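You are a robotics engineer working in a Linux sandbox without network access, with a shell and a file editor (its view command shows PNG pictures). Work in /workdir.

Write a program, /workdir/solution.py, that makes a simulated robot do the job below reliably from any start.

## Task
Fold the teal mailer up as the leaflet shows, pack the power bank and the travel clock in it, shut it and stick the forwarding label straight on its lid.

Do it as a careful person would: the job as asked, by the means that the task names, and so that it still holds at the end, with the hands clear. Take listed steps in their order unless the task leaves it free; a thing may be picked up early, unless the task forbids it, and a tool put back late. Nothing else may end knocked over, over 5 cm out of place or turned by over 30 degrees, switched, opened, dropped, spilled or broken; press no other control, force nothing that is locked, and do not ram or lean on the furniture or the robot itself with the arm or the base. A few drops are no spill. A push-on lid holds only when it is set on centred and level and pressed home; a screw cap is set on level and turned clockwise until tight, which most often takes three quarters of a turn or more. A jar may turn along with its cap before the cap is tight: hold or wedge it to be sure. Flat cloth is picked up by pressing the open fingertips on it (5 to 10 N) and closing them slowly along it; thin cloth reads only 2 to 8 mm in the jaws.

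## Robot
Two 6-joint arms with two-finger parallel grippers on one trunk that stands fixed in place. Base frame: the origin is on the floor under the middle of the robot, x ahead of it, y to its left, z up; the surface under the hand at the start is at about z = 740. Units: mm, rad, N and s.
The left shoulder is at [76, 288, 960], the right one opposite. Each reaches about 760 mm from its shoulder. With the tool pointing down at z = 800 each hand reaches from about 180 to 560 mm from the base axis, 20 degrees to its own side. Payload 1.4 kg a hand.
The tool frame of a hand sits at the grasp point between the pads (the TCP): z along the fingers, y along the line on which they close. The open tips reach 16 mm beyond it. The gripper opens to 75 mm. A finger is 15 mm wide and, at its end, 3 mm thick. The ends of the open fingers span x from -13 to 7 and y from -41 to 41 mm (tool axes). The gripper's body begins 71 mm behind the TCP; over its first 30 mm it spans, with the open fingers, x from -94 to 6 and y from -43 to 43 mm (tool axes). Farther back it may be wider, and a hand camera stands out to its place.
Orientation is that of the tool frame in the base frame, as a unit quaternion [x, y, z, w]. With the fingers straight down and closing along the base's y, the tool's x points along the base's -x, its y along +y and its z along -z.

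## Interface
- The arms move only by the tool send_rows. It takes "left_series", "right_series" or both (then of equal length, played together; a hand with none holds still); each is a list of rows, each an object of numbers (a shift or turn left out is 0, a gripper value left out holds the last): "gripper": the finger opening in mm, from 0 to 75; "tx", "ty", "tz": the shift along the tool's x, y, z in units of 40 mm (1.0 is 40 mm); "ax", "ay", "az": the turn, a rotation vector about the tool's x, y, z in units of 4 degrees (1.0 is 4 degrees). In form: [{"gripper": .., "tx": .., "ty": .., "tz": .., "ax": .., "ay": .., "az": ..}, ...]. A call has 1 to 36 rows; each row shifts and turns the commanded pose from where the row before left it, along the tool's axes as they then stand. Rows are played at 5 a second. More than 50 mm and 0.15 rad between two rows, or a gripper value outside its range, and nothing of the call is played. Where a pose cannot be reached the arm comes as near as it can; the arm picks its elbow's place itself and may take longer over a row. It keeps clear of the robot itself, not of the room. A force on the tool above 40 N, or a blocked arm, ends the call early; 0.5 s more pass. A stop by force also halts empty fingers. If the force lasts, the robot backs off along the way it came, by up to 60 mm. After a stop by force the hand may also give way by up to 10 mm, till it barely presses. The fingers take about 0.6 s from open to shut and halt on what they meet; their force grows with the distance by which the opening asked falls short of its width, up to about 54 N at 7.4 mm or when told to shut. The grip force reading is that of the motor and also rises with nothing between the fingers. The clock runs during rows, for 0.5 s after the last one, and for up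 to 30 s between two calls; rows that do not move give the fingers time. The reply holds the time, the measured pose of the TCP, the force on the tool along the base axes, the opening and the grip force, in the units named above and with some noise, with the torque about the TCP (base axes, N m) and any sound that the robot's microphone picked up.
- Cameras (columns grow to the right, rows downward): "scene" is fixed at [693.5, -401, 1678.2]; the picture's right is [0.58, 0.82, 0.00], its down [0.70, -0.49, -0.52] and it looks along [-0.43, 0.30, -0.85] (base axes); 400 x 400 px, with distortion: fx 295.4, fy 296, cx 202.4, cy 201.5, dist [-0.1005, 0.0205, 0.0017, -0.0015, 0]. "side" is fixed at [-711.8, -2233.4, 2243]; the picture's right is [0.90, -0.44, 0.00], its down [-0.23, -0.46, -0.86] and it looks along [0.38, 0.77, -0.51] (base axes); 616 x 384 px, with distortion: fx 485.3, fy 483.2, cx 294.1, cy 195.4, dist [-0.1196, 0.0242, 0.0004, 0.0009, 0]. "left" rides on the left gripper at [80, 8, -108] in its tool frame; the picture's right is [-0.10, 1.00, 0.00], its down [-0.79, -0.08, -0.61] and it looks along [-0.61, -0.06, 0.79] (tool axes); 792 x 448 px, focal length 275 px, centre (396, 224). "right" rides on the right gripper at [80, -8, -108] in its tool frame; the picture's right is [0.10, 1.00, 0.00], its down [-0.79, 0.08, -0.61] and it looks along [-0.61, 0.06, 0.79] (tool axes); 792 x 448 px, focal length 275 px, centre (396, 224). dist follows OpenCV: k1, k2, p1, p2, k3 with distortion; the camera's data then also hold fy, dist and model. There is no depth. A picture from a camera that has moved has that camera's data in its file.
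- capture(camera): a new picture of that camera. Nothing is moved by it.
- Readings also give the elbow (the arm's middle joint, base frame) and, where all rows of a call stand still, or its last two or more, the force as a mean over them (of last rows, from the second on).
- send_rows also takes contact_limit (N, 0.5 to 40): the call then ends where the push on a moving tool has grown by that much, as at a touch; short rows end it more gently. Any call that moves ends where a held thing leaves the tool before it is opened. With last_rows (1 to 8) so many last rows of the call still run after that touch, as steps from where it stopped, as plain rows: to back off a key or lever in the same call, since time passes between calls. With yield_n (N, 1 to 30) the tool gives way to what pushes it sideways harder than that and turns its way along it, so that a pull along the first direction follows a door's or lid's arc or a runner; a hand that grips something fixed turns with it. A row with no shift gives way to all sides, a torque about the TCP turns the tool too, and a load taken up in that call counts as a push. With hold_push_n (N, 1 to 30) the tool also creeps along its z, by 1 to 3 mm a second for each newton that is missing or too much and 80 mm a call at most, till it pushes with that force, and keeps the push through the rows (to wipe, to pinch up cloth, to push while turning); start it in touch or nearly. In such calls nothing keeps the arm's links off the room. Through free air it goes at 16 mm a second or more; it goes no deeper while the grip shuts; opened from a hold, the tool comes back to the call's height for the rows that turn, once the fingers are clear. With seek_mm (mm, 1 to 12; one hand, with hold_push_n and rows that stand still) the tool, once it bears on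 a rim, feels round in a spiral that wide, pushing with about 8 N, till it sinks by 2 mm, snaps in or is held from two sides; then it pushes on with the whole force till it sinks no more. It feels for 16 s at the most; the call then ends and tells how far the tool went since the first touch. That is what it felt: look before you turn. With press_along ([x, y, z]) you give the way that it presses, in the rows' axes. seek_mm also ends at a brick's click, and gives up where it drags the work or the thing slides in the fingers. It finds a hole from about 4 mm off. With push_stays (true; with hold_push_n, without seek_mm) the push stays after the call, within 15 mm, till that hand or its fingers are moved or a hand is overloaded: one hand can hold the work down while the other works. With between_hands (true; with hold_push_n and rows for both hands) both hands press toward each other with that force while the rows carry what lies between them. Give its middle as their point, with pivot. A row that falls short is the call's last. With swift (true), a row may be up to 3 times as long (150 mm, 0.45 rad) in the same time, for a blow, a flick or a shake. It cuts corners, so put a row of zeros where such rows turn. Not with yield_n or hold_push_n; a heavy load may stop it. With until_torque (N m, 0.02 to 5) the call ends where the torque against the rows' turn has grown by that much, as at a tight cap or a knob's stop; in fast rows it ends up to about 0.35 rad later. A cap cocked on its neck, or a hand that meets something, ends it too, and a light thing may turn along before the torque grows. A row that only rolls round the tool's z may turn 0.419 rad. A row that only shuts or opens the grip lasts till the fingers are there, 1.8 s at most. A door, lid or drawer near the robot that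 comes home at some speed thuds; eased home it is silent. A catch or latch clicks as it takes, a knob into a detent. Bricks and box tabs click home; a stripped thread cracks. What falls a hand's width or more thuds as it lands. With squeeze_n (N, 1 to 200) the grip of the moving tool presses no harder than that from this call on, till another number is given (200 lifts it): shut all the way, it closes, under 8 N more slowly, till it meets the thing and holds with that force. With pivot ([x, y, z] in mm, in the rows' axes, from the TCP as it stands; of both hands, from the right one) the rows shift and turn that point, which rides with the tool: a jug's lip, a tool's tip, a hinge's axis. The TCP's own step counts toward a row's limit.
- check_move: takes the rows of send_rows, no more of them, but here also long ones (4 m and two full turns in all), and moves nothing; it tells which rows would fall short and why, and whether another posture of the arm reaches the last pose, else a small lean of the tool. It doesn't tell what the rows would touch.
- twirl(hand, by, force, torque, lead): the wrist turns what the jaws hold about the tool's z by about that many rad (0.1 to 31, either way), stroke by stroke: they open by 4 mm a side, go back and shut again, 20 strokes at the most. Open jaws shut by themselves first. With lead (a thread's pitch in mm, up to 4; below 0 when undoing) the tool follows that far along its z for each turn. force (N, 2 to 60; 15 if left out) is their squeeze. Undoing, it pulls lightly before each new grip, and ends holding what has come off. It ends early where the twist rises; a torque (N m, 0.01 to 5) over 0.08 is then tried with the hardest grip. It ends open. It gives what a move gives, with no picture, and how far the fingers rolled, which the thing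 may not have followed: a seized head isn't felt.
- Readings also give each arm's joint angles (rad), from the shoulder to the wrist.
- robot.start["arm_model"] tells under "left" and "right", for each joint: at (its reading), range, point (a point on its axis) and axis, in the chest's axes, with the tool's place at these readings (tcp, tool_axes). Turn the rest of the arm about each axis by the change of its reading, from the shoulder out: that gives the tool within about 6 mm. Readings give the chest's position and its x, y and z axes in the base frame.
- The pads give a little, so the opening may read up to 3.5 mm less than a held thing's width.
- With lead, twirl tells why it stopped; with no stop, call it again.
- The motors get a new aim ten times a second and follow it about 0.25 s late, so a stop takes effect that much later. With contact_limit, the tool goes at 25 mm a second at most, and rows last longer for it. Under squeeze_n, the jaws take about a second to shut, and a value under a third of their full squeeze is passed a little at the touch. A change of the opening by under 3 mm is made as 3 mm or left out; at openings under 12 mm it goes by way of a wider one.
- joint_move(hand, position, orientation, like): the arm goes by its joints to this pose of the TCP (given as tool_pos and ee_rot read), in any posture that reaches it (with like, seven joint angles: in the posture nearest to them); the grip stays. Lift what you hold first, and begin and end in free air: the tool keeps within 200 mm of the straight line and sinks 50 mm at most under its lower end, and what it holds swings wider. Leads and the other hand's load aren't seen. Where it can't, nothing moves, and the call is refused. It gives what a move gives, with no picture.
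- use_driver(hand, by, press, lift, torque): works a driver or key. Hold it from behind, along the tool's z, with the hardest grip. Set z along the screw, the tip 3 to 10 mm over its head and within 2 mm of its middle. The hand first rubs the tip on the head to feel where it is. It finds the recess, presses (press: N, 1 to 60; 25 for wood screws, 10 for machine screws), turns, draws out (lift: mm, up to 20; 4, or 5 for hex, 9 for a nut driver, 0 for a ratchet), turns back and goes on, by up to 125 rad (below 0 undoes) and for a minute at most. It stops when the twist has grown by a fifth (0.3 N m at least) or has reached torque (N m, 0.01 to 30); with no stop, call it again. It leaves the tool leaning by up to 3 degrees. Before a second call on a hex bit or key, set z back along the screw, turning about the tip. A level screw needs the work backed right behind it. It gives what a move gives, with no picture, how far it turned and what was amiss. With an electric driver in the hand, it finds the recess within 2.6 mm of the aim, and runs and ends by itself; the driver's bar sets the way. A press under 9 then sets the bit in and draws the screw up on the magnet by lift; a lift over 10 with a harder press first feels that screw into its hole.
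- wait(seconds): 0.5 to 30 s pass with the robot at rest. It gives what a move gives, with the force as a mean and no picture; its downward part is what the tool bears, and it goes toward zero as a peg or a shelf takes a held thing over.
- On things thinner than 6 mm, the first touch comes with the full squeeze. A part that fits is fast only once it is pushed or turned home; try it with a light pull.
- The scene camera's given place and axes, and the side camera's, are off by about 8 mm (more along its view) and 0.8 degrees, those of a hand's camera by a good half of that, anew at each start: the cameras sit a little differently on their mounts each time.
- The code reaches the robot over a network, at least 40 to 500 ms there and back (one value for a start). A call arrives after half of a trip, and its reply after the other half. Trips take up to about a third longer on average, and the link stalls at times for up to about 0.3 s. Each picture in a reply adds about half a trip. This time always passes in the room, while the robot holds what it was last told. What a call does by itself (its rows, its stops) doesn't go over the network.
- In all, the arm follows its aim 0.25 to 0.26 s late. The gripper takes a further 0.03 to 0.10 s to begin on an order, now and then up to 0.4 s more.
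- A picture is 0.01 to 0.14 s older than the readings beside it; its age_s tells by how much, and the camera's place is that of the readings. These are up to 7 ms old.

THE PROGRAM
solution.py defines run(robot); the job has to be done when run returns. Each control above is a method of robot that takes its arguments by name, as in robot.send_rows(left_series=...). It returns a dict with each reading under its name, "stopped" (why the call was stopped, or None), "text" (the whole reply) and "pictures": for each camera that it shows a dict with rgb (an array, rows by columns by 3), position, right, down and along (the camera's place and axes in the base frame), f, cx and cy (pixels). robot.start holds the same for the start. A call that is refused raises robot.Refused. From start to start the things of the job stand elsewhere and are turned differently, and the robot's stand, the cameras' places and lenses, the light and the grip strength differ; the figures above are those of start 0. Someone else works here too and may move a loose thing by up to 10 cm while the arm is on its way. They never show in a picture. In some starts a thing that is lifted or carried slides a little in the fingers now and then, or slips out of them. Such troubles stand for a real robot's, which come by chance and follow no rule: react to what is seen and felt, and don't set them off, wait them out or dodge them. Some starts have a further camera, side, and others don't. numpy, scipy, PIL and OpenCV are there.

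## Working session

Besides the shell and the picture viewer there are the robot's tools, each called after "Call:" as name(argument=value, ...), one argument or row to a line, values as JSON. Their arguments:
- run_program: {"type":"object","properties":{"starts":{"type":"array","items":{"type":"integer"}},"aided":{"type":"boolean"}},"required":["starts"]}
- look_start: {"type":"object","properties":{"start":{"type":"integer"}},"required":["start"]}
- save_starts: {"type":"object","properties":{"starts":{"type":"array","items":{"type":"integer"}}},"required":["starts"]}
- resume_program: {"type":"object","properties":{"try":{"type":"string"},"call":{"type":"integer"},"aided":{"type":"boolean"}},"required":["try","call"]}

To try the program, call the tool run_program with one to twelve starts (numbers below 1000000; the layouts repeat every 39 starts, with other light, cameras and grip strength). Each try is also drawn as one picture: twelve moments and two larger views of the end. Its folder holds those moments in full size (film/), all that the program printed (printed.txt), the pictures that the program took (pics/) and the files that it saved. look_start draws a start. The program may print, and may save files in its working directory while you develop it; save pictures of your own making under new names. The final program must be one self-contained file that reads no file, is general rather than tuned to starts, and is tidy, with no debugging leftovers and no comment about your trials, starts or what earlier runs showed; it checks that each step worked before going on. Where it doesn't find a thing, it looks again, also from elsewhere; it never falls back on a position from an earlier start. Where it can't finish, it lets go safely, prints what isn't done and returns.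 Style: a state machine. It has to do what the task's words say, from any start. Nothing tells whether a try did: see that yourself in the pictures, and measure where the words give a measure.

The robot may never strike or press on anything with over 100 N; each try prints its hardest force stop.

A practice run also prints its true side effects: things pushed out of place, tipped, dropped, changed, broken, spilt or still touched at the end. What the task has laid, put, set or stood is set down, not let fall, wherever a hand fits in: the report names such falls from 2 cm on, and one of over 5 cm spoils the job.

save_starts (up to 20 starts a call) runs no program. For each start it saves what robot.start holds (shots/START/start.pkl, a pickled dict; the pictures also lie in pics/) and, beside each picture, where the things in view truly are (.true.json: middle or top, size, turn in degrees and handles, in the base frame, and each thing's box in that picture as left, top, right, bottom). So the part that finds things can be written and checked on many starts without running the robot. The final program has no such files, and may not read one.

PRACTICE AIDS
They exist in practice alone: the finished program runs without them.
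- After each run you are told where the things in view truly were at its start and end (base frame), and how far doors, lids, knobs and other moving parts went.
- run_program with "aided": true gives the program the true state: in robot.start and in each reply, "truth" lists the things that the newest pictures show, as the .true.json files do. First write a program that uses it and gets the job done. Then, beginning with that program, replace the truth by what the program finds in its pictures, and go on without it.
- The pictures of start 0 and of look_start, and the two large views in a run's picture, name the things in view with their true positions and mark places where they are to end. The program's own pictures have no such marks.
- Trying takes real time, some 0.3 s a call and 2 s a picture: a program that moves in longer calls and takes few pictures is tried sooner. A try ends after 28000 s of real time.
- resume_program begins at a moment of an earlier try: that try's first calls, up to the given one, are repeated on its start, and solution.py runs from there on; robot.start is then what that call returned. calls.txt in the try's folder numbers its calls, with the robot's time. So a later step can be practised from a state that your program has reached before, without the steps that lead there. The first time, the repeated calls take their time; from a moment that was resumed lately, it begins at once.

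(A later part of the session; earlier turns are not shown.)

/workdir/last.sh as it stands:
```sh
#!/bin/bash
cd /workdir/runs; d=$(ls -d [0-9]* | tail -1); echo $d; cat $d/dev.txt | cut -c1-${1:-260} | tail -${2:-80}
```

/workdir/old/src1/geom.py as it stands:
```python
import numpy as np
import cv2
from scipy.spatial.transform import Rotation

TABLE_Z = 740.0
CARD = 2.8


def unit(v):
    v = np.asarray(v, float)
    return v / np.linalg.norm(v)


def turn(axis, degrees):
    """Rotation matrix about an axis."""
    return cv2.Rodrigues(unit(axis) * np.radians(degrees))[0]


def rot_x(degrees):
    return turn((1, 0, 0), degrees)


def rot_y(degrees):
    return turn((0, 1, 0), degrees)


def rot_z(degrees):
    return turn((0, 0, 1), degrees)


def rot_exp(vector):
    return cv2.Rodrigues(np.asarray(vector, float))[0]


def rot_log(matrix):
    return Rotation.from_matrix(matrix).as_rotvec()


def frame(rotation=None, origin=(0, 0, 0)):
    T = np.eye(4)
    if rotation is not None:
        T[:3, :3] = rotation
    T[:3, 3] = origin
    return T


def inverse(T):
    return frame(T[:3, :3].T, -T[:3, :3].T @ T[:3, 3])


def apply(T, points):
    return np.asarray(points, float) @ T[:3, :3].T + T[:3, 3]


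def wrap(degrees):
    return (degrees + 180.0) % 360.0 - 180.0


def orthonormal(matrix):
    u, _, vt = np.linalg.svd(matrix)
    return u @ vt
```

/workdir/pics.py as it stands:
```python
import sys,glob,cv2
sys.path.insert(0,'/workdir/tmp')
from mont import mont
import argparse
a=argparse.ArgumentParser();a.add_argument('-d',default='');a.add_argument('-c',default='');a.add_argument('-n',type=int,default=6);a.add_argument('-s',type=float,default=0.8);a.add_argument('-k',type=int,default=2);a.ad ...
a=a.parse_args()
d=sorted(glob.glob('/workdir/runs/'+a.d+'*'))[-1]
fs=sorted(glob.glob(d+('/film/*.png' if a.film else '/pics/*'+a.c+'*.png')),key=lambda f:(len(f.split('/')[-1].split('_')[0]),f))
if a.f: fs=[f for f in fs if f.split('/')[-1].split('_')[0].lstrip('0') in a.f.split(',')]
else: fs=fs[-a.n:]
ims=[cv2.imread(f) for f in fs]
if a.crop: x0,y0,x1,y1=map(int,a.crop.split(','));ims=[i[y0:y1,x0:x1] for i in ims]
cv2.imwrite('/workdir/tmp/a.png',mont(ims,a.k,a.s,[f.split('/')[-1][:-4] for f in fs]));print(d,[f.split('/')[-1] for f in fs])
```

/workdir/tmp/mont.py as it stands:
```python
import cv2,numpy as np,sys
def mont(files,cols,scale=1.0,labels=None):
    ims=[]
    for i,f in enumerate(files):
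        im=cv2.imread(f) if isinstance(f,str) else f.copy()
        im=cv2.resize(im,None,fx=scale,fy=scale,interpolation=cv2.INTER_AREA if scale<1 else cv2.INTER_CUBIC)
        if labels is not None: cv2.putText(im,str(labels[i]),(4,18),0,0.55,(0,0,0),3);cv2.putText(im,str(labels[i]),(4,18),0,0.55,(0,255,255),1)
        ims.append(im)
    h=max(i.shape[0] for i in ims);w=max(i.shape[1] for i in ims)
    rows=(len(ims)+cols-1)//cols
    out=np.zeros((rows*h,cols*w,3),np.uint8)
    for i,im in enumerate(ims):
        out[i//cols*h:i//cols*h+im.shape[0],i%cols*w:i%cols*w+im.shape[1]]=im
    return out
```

Call:
run_program(
  starts=[34],
  aided=true,
)

```text
start 34: the program ran to its end; ended at 183 s after 87 calls; force stops 0; side effects: none; picture: runs/042_start34/film.png
truly, at the start (base frame, mm): teal mailer middle [417.0, -26.0, 741.0], turned -120.0 degrees; power bank middle [588.0, -297.0, 748.0], turned -177.0 degrees; teal mailer inside top [420.0, -28.0, 743.0], turned -120.0 degrees; travel clock middle [507.0, -442.0, 749.0], turned -10.0 degrees; forwarding label middle [557.0, 295.0, 815.0], turned -127.0 degrees; teal mailer right inner wall middle [323.0, -190.0, 741.0], turned to 0.0 degrees (shut 90.0, open 0.0); teal mailer right wall top middle [340.0, -161.0, 741.0], turned to -0.0 degrees (shut 90.0, open 0.0); teal mailer right outer wall middle [357.0, -130.0, 741.0], turned to -0.0 degrees (shut 90.0, open 0.0); teal mailer right front ear middle [287.0, -78.0, 741.0], turned to -0.0 degrees (shut 90.0, open 0.0); teal mailer front wall middle [341.0, 17.0, 741.0], turned to 0.0 degrees (shut 90.0, open 0.0); teal mailer right back ear middle [437.0, -165.0, 741.0], turned to -0.0 degrees (shut 90.0, open 0.0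); teal mailer left front ear middle [396.0, 112.0, 741.0], turned to -0.0 degrees (shut 90.0, open 0.0); teal mailer left outer wall middle [477.0, 78.0, 741.0], turned to -0.0 degrees (shut 90.0, open 0.0); teal mailer back wall middle [493.0, -70.0, 741.0], turned to -0.0 degrees (shut 90.0, open 0.0); teal mailer right lid wing middle [519.0, -200.0, 741.0], turned to 0.0 degrees (shut 90.0, open 0.0); teal mailer left wall top middle [494.0, 108.0, 741.0], turned to -0.0 degrees (shut 90.0, open 0.0)
truly, at the end (base frame, mm): teal mailer middle [412.0, -18.0, 741.0], turned -117.0 degrees; power bank middle [588.0, -297.0, 748.0], turned -177.0 degrees; teal mailer inside top [415.0, -20.0, 743.0], turned -117.0 degrees; travel clock middle [507.0, -442.0, 749.0], turned -10.0 degrees; forwarding label middle [557.0, 295.0, 815.0], turned -127.0 degrees; teal mailer right back ear middle [418.0, -145.0, 771.0], turned to -8.9 degrees (shut 90.0, open 0.0); teal mailer right lid wing middle [427.0, -139.0, 859.0], turned to 0.8 degrees (shut 90.0, open 0.0); teal mailer right inner wall middle [325.0, -187.0, 744.0], turned to 1.0 degrees (shut 90.0, open 0.0); teal mailer right wall top middle [341.0, -156.0, 742.0], turned to 0.9 degrees (shut 90.0, open 0.0); teal mailer right outer wall middle [357.0, -125.0, 742.0], turned to 0.7 degrees (shut 90.0, open 0.0); teal mailer back wall middle [465.0, -46.0, 773.0], turned to 83.3 degrees (shut 90.0, open 0.0); teal mailer lid middle [473.0, -50.0, 859.0], turned to 1.2 degrees (shut 90.0, open 0.0); teal mailer right front ear middle [284.0, -77.0, 743.0], turned to 1.3 degrees (shut 90.0, open 0.0); teal mailer tuck flap middle [480.0, -53.0, 941.0], turned to -0.0 degrees (shut 90.0, open 0.0); teal mailer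 front wall middle [334.0, 22.0, 742.0], turned to 0.9 degrees (shut 90.0, open 0.0); teal mailer left lid wing middle [519.0, 39.0, 859.0], turned to 0.0 degrees (shut 90.0, open 0.0)
truly, parts that move: teal mailer right inner wall turns from 90 (shut) to 0 (open) degrees: 0 at the start, 0 to 2.1 on the way, 1 at the end; teal mailer right wall top turns from 90 (shut) to 0 (open) degrees: -0 at the start, -0 to 2.5 on the way, 0.9 at the end; teal mailer right outer wall turns from 90 (shut) to 0 (open) degrees: -0 at the start, -0 to 6.5 on the way, 0.7 at the end; teal mailer right front ear turns from 90 (shut) to 0 (open) degrees: -0 at the start, -0 to 2.7 on the way, 1.3 at the end; teal mailer front wall turns from 90 (shut) to 0 (open) degrees: 0 at the start, 0 to 12.9 on the way, 0.9 at the end; teal mailer right back ear turns from 90 (shut) to 0 (open) degrees: -0 at the start, -36 to 57.1 on the way, -8.9 at the end; teal mailer left front ear turns from 90 (shut) to 0 (open) degrees: -0 at the start, -0 to -0 on the way, -0 at the end; teal mailer left outer wall turns from 90 (shut) to 0 (open) degrees: -0 at the start, -0 to -0 on the way, -0 at the end
```

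```bash
cd /workdir && ./last.sh; python3 pics.py -c right -n 12 -k 3 -s 0.55 > /dev/null
```

```text
042_start34
21 left tips True
40 right tips True
40 calibrated [ 413.8  -24.3  741.4   -0.    -0.  -119.8]
40 checkpoint cal
40 chose right {'side': -1, 'lean': 30, 'roll': 35, 'along': 76} margin 12 0.0s
42 look right 204 221 0.17 [ 413.6  -25.2 -119.9] true [417.0, -26.0, 741.0] -120.0
48 shut [-15.2  73.4  -1.3] [52.2 73.9 -3.3] w 67.4 F [ 6.7 -3.7 22.1] | [416.0, -27.0, 742.0] -120.0 0 
50 top [-15.8  73.2   1.1] [31.8 73.9 35.4] w 58.7 F [ 4.7 -1.5 13.7] | [417.0, -24.0, 742.0] -120.0 0 back_earR=42
52 back [-7.5 72.3  0.5] [45.2 71.9 15.2] w 54.7 F [-1.2 -0.1 12.6] | [418.0, -24.0, 742.0] -121.0 0 back_earR=18
55 look right 190 223 0.13 [ 414.9  -24.7 -120.4] true [418.0, -24.0, 742.0] -121.0
55 done [-16.7  74.   57.4] [57.4 74.6 67.3] w 74.7 F [-5.6  1.4 -0.7] | [418.0, -24.0, 742.0] -121.0 0 back_earR=18
55 checkpoint ear
55 chose right {'side': -1, 'lean': -30, 'along': 95, 'slope': 60, 'middle': -20, 'last': -45} margin 7 1.0s
57 look right 237 325 0.2 [ 416.1  -23.9 -120.7] true [418.0, -24.0, 742.0] -121.0
63 in tip [28.4 92.5 14.2] r 32 a 27 w 35.7 F [ 3.7 -6.   1.7] | [418.0, -24.0, 742.0] -121.0 0 back_earR=18
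65 shut tip [12.5 90.7 35.9] r 38 a 71 w 1.9 F [ 0.6 -0.  -0.8] | [426.0, -15.0, 741.0] -122.0 0 back_earR=57
67 over tip [   3.3 -111.7   44. ] r 44 a 86 w 1.9 F [ 4.7  1.3 -1. ] | [410.0, -16.0, 741.0] -122.0 0 back=25 back_earR=49 front=1
69 over tip [  -8.7 -119.2   37. ] r 38 a 103 w 1.9 F [-0.5  0.5  4.5] | [409.0, -10.0, 743.0] -122.0 1 back=53 back_earR=20 front=1 front_earR=1 outerR=1
71 over tip [   6.5 -116.8   37.8] r 38 a 80 w 1.9 F [-4.3 -0.2  2.8] | [417.0, -13.0, 746.0] -122.0 3 back=82 back_earR=-18 front=2 front_earR=2 outerR=2
73 over tip [  -6.7 -114.5   40.4] r 41 a 99 w 1.9 F [ 3.4  2.  -0.9] | [412.0, -12.0, 745.0] -121.0 2 back=113 back_earR=-32 front=1 front_earR=2 outerR=2
75 over tip [ -24.1 -103.2   43.9] r 50 a 119 w 1.9 F [1.3 0.3 2.4] | [406.0, -4.0, 743.0] -115.0 1 back=141 back_earL=-7 back_earR=-36 front=1 front_earR=1
77 over tip [-40.1 -80.3  56.8] r 70 a 125 w 3.2 F [-1.  -3.3 11.4] | [408.0, 19.0, 754.0] -110.0 13 back=150 back_earL=-29 back_earR=-33 front=13 front_earR=1 lid=4 outerR=2 wingR=4
79 back tip [  -9.3 -110.7   43.7] r 45 a 102 w 1.9 F [-0.7  0.  -3.6] | [391.0, -13.0, 743.0] -106.0 1 back=135 back_earL=-13 back_earR=-30 front=1 front_earR=1 lid=2 wingR=3
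81 back tip [   8.  -117.1   36. ] r 37 a 78 w 1.9 F [-2.9 -1.8  2.5] | [392.0, -17.0, 755.0] -105.0 7 back=105 back_earL=-13 back_earR=-16 front=1 front_earR=2 innerR=1 lid=6 outerR=4 topR=2 wingR=9
83 back tip [  15.2 -119.8   33. ] r 36 a 65 w 1.9 F [-4.2 -1.1  1.4] | [410.0, -16.0, 765.0] -115.0 11 back=90 back_earL=-13 back_earR=-16 front=1 front_earR=2 innerR=2 lid=6 outerR=6 topR=2 wingR=9
86 left tip [  26.3 -158.3   58.6] r 64 a 66 w 36.0 F [-0.4  0.2 -2.7] | [412.0, -18.0, 741.0] -117.0 0 back=83 back_earR=-9 front=1 front_earR=1 innerR=1 lid=1 outerR=1 topR=1 wingR=1
87 checkpoint back
```

```bash
cd /workdir && ls && wc -l src/*.py
```

```text
PARTS
build.sh
dry.py
exp.py
last.sh
old
pics
pics.py
runs
shots
solution.py
src
start0
tmp
   54 src/body.py
  163 src/dev.py
   66 src/edges.py
  193 src/estimate.py
  138 src/geom.py
  141 src/kin.py
  105 src/lab.py
   39 src/lab2.py
  143 src/model.py
  150 src/motion.py
  174 src/plan.py
  125 src/strokes.py
 1491 total
```

```bash
cd /workdir && cat src/geom.py src/kin.py src/model.py
```

```text
import itertools

import cv2
import numpy as np
from scipy.sparse import csgraph, csr_matrix
from scipy.spatial.transform import Rotation

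TABLE_Z = 740.0
CARD = 2.8
HANDS = ('left', 'right')
SIDE = {'left': 1, 'right': -1}
OTHER = {'left': 'right', 'right': 'left'}
X, Y, UP = np.eye(3)


class Setback(Exception):
    """A step did not come out as it should."""


# ---------------------------------------------------------------- frames (4 x 4, singly or stacked)

def unit(v):
    v = np.asarray(v, float)
    return v / np.linalg.norm(v, axis=-1, keepdims=True)


def cross(a, b):
    a, b = np.asarray(a, float), np.asarray(b, float)
    return a[..., [1, 2, 0]] * b[..., [2, 0, 1]] - a[..., [2, 0, 1]] * b[..., [1, 2, 0]]


def turn(axis, degrees):
    """Rotation matrices about axes."""
    skew = cross(np.eye(3), unit(axis)[..., None, :])
    angle = np.radians(degrees)[..., None, None]
    return np.eye(3) + np.sin(angle) * skew + (1 - np.cos(angle)) * (skew @ skew)


def rot_x(degrees):
    return turn(X, degrees)


def rot_y(degrees):
    return turn(Y, degrees)


def rot_z(degrees):
    return turn(UP, degrees)


def rot_exp(vector):
    return cv2.Rodrigues(np.asarray(vector, float))[0]


def rot_log(matrix):
    return Rotation.from_matrix(matrix).as_rotvec()


def frame(rotation=None, origin=(0, 0, 0)):
    rotation, origin = np.eye(3) if rotation is None else rotation, np.asarray(origin, float)
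    T = np.zeros(np.broadcast_shapes(rotation.shape[:-2], origin.shape[:-1]) + (4, 4))
    T[..., :3, :3], T[..., :3, 3], T[..., 3, 3] = rotation, origin, 1
    return T


def rotate(R, vectors):
    return (R @ np.asarray(vectors, float)[..., None])[..., 0]


def inverse(T):
    R = np.swapaxes(T[..., :3, :3], -1, -2)
    return frame(R, -rotate(R, T[..., :3, 3]))


def apply(T, points):
    if T.ndim == 2:
        return np.asarray(points, float) @ T[:3, :3].T + T[:3, 3]
    return rotate(T[..., :3, :3], points) + T[..., :3, 3]


def placed(R, place, point):
    """The frame with axes R that has its own point at a given place."""
    return frame(R, np.asarray(place, float) - rotate(R, point))


def pointing(along, camera_side):
    """Tool axes with the fingers along one direction and the camera toward another."""
    z = unit(along)
    y = unit(cross(z, camera_side))
    return np.stack(np.broadcast_arrays(cross(y, z), y, z), -1)


def vectors(x, y, z):
    return np.stack(np.broadcast_arrays(x, y, z), -1).astype(float)


def sin(degrees):
    return np.sin(np.radians(degrees))


def cos(degrees):
    return np.cos(np.radians(degrees))


def heading(vector):
    return np.degrees(np.arctan2(vector[..., 1], vector[..., 0]))


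def wrap(degrees):
    return (degrees + 180.0) % 360.0 - 180.0


def orthonormal(matrix):
    u, _, vt = np.linalg.svd(matrix)
    return u @ vt


def blend(A, B, t, point=(0, 0, 0)):
    """A frame part way from A to B; the given tool point goes in a straight line."""
    R = A[:3, :3] @ rot_exp(t * rot_log(A[:3, :3].T @ B[:3, :3]))
    return placed(R, (1 - t) * apply(A, point) + t * apply(B, point), point)


def apart(A, B, point=(0, 0, 0)):
    """Distance (mm) and angle (degrees) between two frames."""
    angle = np.degrees(np.linalg.norm(rot_log(A[:3, :3].T @ B[:3, :3])))
    return np.linalg.norm(apply(A, point) - apply(B, point)), angle


def densify(start, goals, step, angle=5.0, point=(0, 0, 0)):
    """Frames, one a row, that lead from start through the goals."""
    path = []
    for goal in goals:
        distance, twist = apart(start, goal, point)
        count = max(1, int(np.ceil(max(distance / step, twist / angle) - 1e-6)))
        path += [blend(start, goal, (i + 1) / count, point) for i in range(count)]
        start = goal


# ---------------------------------------------------------------- arm kinematics

JOINTS = [0, 1, 3, 4, 5, 6]
DOWN = np.diag([-1.0, 1.0, -1.0])
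WRIST = np.array([-43.9, 0.0, -166.0])


class Chain:
    """The nominal chain of one arm, as the motors' readings describe it."""
    SHOULDER, UPPER, FOREARM, CROOK, KNUCKLE = 20.0, 264.0, 244.9, 60.0, 74.1

    def __init__(self, model, chest, side):
        self.side = side
        self.at = np.array(model['at'])[JOINTS]
        self.limits = np.array(model['range'])[JOINTS]
        self.points = apply(chest, np.array(model['point'])[JOINTS])
        self.axes = unit(np.array(model['axis'])[JOINTS] @ chest[:3, :3].T)
        self.tool = chest @ frame(orthonormal(np.array(model['tool_axes']).T), model['tcp'])
        self.foot = np.r_[self.points[0, :2], self.points[1, 2]]

    def forward(self, q):
        """Tool frame, joint points and joint axes."""
        turns = turn(self.axes, np.degrees(q - self.at))
        R, t = np.eye(3), np.zeros(3)
        points, axes = np.empty((2,) + q.shape + (3,))
        for i in range(6):
            points[..., i, :], axes[..., i, :] = R @ self.points[i] + t, R @ self.axes[i]
            R = R @ turns[..., i, :, :]
            t = points[..., i, :] - R @ self.points[i]
        return frame(R, t) @ self.tool, points, axes

    def guess(self, goal):
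        """Joint angles for tool frames in closed form, and how far the arm could still stretch (mm)."""
        x, z = goal[..., :3, 0], goal[..., :3, 2]
        wrist = apply(goal, WRIST) - self.foot
        swing = heading(wrist)
        radial, lateral = vectors(cos(swing), sin(swing), 0), vectors(-sin(swing), cos(swing), 0)
        pitch = np.arctan2((z * radial).sum(-1), z[..., 2]) % (2 * np.pi)
        tilt = np.arcsin(np.clip((z * lateral).sum(-1), -1, 1))
        out = (wrist * radial).sum(-1) - self.SHOULDER - self.KNUCKLE * np.sin(pitch)
        up = wrist[..., 2] - self.KNUCKLE * np.cos(pitch)
        span, lower = np.hypot(out, up), np.hypot(self.FOREARM, self.CROOK)
        elbow = np.arccos(np.clip((span ** 2 - self.UPPER ** 2 - lower ** 2) / (2 * self.UPPER * lower), -1, 1))
        shoulder = np.arctan2(out, up) - np.arctan2(lower * np.sin(elbow), self.UPPER + lower * np.cos(elbow))
        elbow = elbow + np.arctan2(self.CROOK, self.FOREARM)
        unrolled = np.cos(pitch)[..., None] * radial - np.sin(pitch)[..., None] * UP
        roll = np.arctan2((cross(unrolled, x) * z).sum(-1), (unrolled * x).sum(-1))
        q = [-self.side * np.radians(swing), shoulder, elbow, pitch - shoulder - elbow,
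             np.pi / 2 + self.side * tilt, -self.side * roll]
        return np.stack(q, -1), self.UPPER + lower - span

    def refine(self, goal, q):
        """Joint angles for tool frames, from angles that are nearly right."""
        for _ in range(3):
            T, points, axes = self.forward(q)
            twist = cross(np.swapaxes(T[..., :3, :3], -1, -2), np.swapaxes(goal[..., :3, :3], -1, -2)).sum(-2) / 2
            error = np.concatenate([goal[..., :3, 3] - T[..., :3, 3], 200 * twist], -1)
            J = np.concatenate([cross(axes, T[..., None, :3, 3] - points), 200 * axes], -1)
            q = q + np.linalg.solve(J @ np.swapaxes(J, -1, -2) + 20 * np.eye(6), J @ error[..., None])[..., 0]
        return q


def camera_mount(side):
    """The hand camera's nominal frame in the tool frame; side is +1 for the left hand."""
    axes = [[-0.0975 * side, 0.9952, 0], [-0.7867, -0.077 * side, -0.6125], [-0.6095, -0.06 * side, 0.7905]]
    return frame(orthonormal(np.array(axes).T), [80, 7.9 * side, -107.8])


class ArmModel:
    """Where the tool and its camera truly are, given the motors' angles and the arm's error terms.

    The terms: base shift and tilt (6), joint zeros (6), sag per unit load (6), play (6), camera mount (6).
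    """
    SIZE = 30
    MEAN = np.r_[0, 0, -2, 0, -0.5, 0, np.zeros(6), 0, 0.03, 0.21, 0.46, 0.45, 0,
                 -0.17, -0.06, -0.02, 0, -0.08, -0.02, np.zeros(6)]
    SPREAD = np.r_[3, 3, 5, 0.6, 0.6, 0.3, 2.5, 1.5, 1.5, 3, 2, 2, 0.01, 0.05, 0.1, 0.25, 0.25, 0.01,
                   np.full(6, 0.06), 4, 4, 9, 0.5, 0.5, 0.5]
    MASSES = np.triu(np.tile([1.3, 1.0, 0.45, 0.4, 0.7], (6, 1)), -1)
    STIFFNESS = np.array([55, 70, 70, 22, 12, 12.0])
    SHUNNED = np.array([0, 0, 0, 0, 6, 0])

    def __init__(self, chain):
        self.chain = chain
        self.mount = camera_mount(chain.side)
        self.terms = self.MEAN.copy()

    def load(self, q):
        """Gravity's torque on each joint (N m), from rough link masses."""
        T, points, axes = self.chain.forward(q)
        hand = apply(T, (-40, 0, -100))[..., None, :]
        centres = np.concatenate([(points[..., 1:5, :] + points[..., 2:6, :]) / 2, hand], -2)
        lever = self.MASSES @ centres - self.MASSES.sum(1)[:, None] * points
        return 0.00981 * cross(lever, axes)[..., 2] - (0, 8, 5, 0, 0, 0)

    def base(self, terms):
        return placed(rot_exp(np.radians(terms[3:6])), self.chain.points[0] + terms[:3], self.chain.points[0])

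    def bend(self, terms, load, lean):
        return np.radians(terms[6:12] + terms[12:18] * load + terms[18:24] * lean)

    def links(self, q, lean=0.0):
        """The true tool frame, joint points and joint axes."""
        base = self.base(self.terms)
        T, points, axes = self.chain.forward(q + self.bend(self.terms, self.load(q), lean))
        return base @ T, apply(base, points), axes @ base[:3, :3].T

    def true_mount(self, terms):
        return self.mount @ frame(rot_exp(np.radians(terms[27:30])), terms[24:27])

    def camera(self, terms, q, load, lean):
        """The camera's frame, and its shift and turn (base axes) per unit of each term."""
        base = self.base(terms)
        T, points, axes = self.chain.forward(q + self.bend(terms, load, lean))
        C = base @ T @ self.true_mount(terms)
        points, axes = apply(base, points), axes @ base[:3, :3].T

        def turns(about, through):
            return np.radians(np.r_[cross(about, C[:3, 3] - through).T, about.T])
        joints = turns(axes, points)
        return C, np.c_[np.eye(6, 3), turns(np.eye(3), points[0]), joints, joints * load, joints * lean,
                        np.r_[C[:3, :3], np.zeros((3, 3))], turns(C[:3, :3].T, C[:3, 3])]

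    def solve(self, goal, exact=True):
        """Motor angles that bring the tool truly to these frames, and the margin to the arm's limits (degrees)."""
        goal = inverse(self.base(self.terms)) @ goal
        links, stretch = self.chain.guess(goal)
        q = links - self.bend(self.terms, 0.0, 0.0)
        if exact:
            q = self.chain.refine(goal, links) - self.bend(self.terms, self.load(q), 0.0)
        return q, np.minimum(self.spare(q), (stretch - 8) / 2)

    def spare(self, q):
        return (np.degrees(np.minimum(q - self.chain.limits[:, 0], self.chain.limits[:, 1] - q)) - self.SHUNNED).min(-1)

    def strain(self, q, force, point):
        """How far the soft joints must be urged beyond their angles to bear with a force at a tool point."""
        T, points, axes = self.chain.forward(q)
        return rotate(cross(axes, apply(T, point)[..., None, :] - points), force) / 1000 / self.STIFFNESS


# ---------------------------------------------------------------- the mailer's shape
#
# Box frame: origin in the middle of the floor panel, in the card's middle plane; x along the long side
# (+x is the side named R), +y toward the lid, z up. Outlines are given as they lie in the flat blank.

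FLOOR_X, FLOOR_Y = 88.2, 56.5
WALL = 63.0
EAR_X, WING_X = 85.0, 77.0
TOP_X, INNER_X, INNER_END = 151.2, 158.2, 217.0
LID_Y, TUCK_Y, TUCK_END, FRONT_END = 119.5, 229.0, 286.0, 117.3


def arc(x, y, radius, start, end, count):
    return [(x + radius * np.cos(a), y + radius * np.sin(a)) for a in np.radians(np.linspace(start, end, count))]


def mirrored(half):
    return half + [(-x, y) for x, y in half[::-1]]


def blank_panels():
    """name: (parent, point on the crease, crease axis, outline)."""
    panels = {
        'floor': (None, (0, 0), (1, 0), mirrored([(FLOOR_X, -FLOOR_Y), (FLOOR_X, FLOOR_Y)])),
        'front': ('floor', (0, -FLOOR_Y), (-1, 0),
                  mirrored(arc(0, -FRONT_END, 10.5, 67, 0, 3) + [(EAR_X, -FRONT_END), (EAR_X, -FLOOR_Y)])),
        'back': ('floor', (0, FLOOR_Y), (1, 0), mirrored([(EAR_X, FLOOR_Y), (EAR_X, LID_Y)])),
        'lid': ('back', (0, LID_Y), (1, 0), mirrored([(WING_X, LID_Y), (WING_X, TUCK_Y)])),
        'tuck': ('lid', (0, TUCK_Y), (1, 0), mirrored([(72, TUCK_Y)] + arc(50, TUCK_END - 22, 22, 0, 90, 5))),
    }
    ear = [(EAR_X, 59.5), (133, 59.5), (135.6, 62), (135.6, 100.3), (112, 113.9), (EAR_X, 116)]
    wing = [(WING_X, 122.5), (88, 124), (102, 132), (118.5, 149.5), (130, 168), (130, 203), (WING_X, 222)]
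    for side, s in (('R', 1), ('L', -1)):
        def sided(points):
            return [(s * x, y) for x, y in points]
        for name, parent, crease, outline in (
                ('front_ear', 'front', EAR_X, [(x, -y) for x, y in ear]),
                ('back_ear', 'back', EAR_X, ear),
                ('wing', 'lid', WING_X, wing),
                ('outer', 'floor', FLOOR_X, [(FLOOR_X, -57), (TOP_X, -57), (TOP_X, 57), (FLOOR_X, 57)]),
                ('top', 'outer' + side, TOP_X, [(TOP_X, -53.2), (INNER_X, -53.2), (INNER_X, 53.2), (TOP_X, 53.2)]),
                ('inner', 'top' + side, INNER_X, [(INNER_X, -53.2), (INNER_END, -50), (INNER_END, 50), (INNER_X, 53.2)])):
            panels[name + side] = (parent, (s * crease, 0), (0, -s), sided(outline))
    return panels


class Blank:
    """Panels and creases of the mailer. A shape is an array of crease angles in degrees, one a panel."""

    def __init__(self):
        panels = blank_panels()
        self.names = list(panels)
        self.index = {name: i for i, name in enumerate(self.names)}
        self.parent = [self.index.get(p[0], -1) for p in panels.values()]
        self.pivot = np.array([(*p[1], 0) for p in panels.values()], float)
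        self.axis = np.array([(*p[2], 0) for p in panels.values()], float)
        self.outlines = [self.anticlockwise(np.array(p[3], float)) for p in panels.values()]
        self.count = len(self.names)
        self.carries = np.eye(self.count, dtype=bool)
        for i in range(1, self.count):
            self.carries[:, i] |= self.carries[:, self.parent[i]]
        self.chart = np.full((960, 960), -1, np.int8)
        for i, outline in enumerate(self.outlines):
            cv2.fillPoly(self.chart, [np.round(self.to_chart(outline) * 16).astype(np.int32)], i, shift=4)
        self.distances = np.array([self.distance_map(outline) for outline in self.outlines])
        self.sample_edges()

    @staticmethod
    def anticlockwise(outline):
        following = np.roll(outline, -1, 0)
        area = (outline[:, 0] * following[:, 1] - outline[:, 1] * following[:, 0]).sum()
        return outline if area > 0 else outline[::-1]

    @staticmethod
    def distance_map(outline):
        image = np.ones((700, 700), np.uint8)
        cv2.fillPoly(image, [np.round((outline + (350, 280)) * 16).astype(np.int32)], 0, shift=4)
        return cv2.distanceTransform(image, cv2.DIST_L2, 5)

    @staticmethod
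    def to_chart(points):
        return (points + (240, 160)) * 2

    def panel_at(self, points):
        """The panel that holds each point of the flat blank, or -1."""
        cell = np.clip(np.round(self.to_chart(points)), 0, 959).astype(int)
        return self.chart[cell[..., 1], cell[..., 0]]

    def sample_edges(self, spacing=4.0):
        points, along, owner = [], [], []
        for i, outline in enumerate(self.outlines):
            for a, b in zip(outline, np.roll(outline, -1, 0)):
                length = np.linalg.norm(b - a)
                count = int(round(length / spacing)) if length > 7.5 else 0
                for t in (np.arange(count) + 0.5) / max(count, 1):
                    points.append((*(a + (b - a) * t), 0))
                    along.append((*(b - a) / length, 0))
                    owner.append(i)
        self.edge, self.along, self.owner = np.array(points), np.array(along), np.array(owner)
        self.outward = np.c_[self.along[:, 1], -self.along[:, 0], self.along[:, 2]]
        self.neighbour = self.panel_at((self.edge + 0.9 * self.outward)[:, :2])

    def frames(self, shape):
        """For each panel, the transform from flat-blank coordinates to the box frame."""
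        out = placed(turn(self.axis, shape), self.pivot, self.pivot)
        out[..., 0, :, :] = np.eye(4)
        for i in range(1, self.count):
            out[..., i, :, :] = out[..., self.parent[i], :, :] @ out[..., i, :, :]
        return out

    def changed(self, shape, **angles):
        """A shape, or a series of them, with some creases at other angles."""
        out = np.tile(shape, np.broadcast_shapes(*map(np.shape, angles.values())) + (1,))
        for name, angle in angles.items():
            out[..., self.index[name]] = angle
        return out

    def crease(self, name, shape):
        """A panel's crease as a frame: x out along the unfolded panel, z the way it folds."""
        i = self.index[name]
        axes = np.c_[cross(UP, self.axis[i]), -self.axis[i], UP]
        return self.frames(shape)[..., self.parent[i], :, :] @ frame(axes, self.pivot[i])

    def gaps(self, frames, points):
        """Distance from points (.., n, 3) to each panel (.., panel, n)."""
        local = (points[..., None, :, :] - frames[..., None, :3, 3]) @ frames[..., :3, :3]
        cell = np.clip(np.round(local[..., :2] + (350, 280)), 0, 699).astype(int)
        beside = self.distances[np.arange(self.count)[:, None], cell[..., 1], cell[..., 0]]
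        return np.hypot(beside, local[..., 2]) - CARD / 2

    def cast(self, frames, eye, targets):
        """Per panel, the fraction of the way from the eye to each target at which it is hit (inf: missed)."""
        R, t = frames[:, :3, :3], frames[:, :3, 3]
        origin = np.einsum('kji,kj->ki', R, eye - t)
        rays = (targets - eye) @ R
        depth = -origin[:, 2:] / np.where(np.abs(rays[..., 2]) < 1e-6, 1e-6, rays[..., 2])
        hit = self.panel_at(origin[:, None, :2] + depth[..., None] * rays[..., :2])
        return np.where((hit == np.arange(self.count)[:, None]) & (depth > 0), depth, np.inf)


BLANK = Blank()
```

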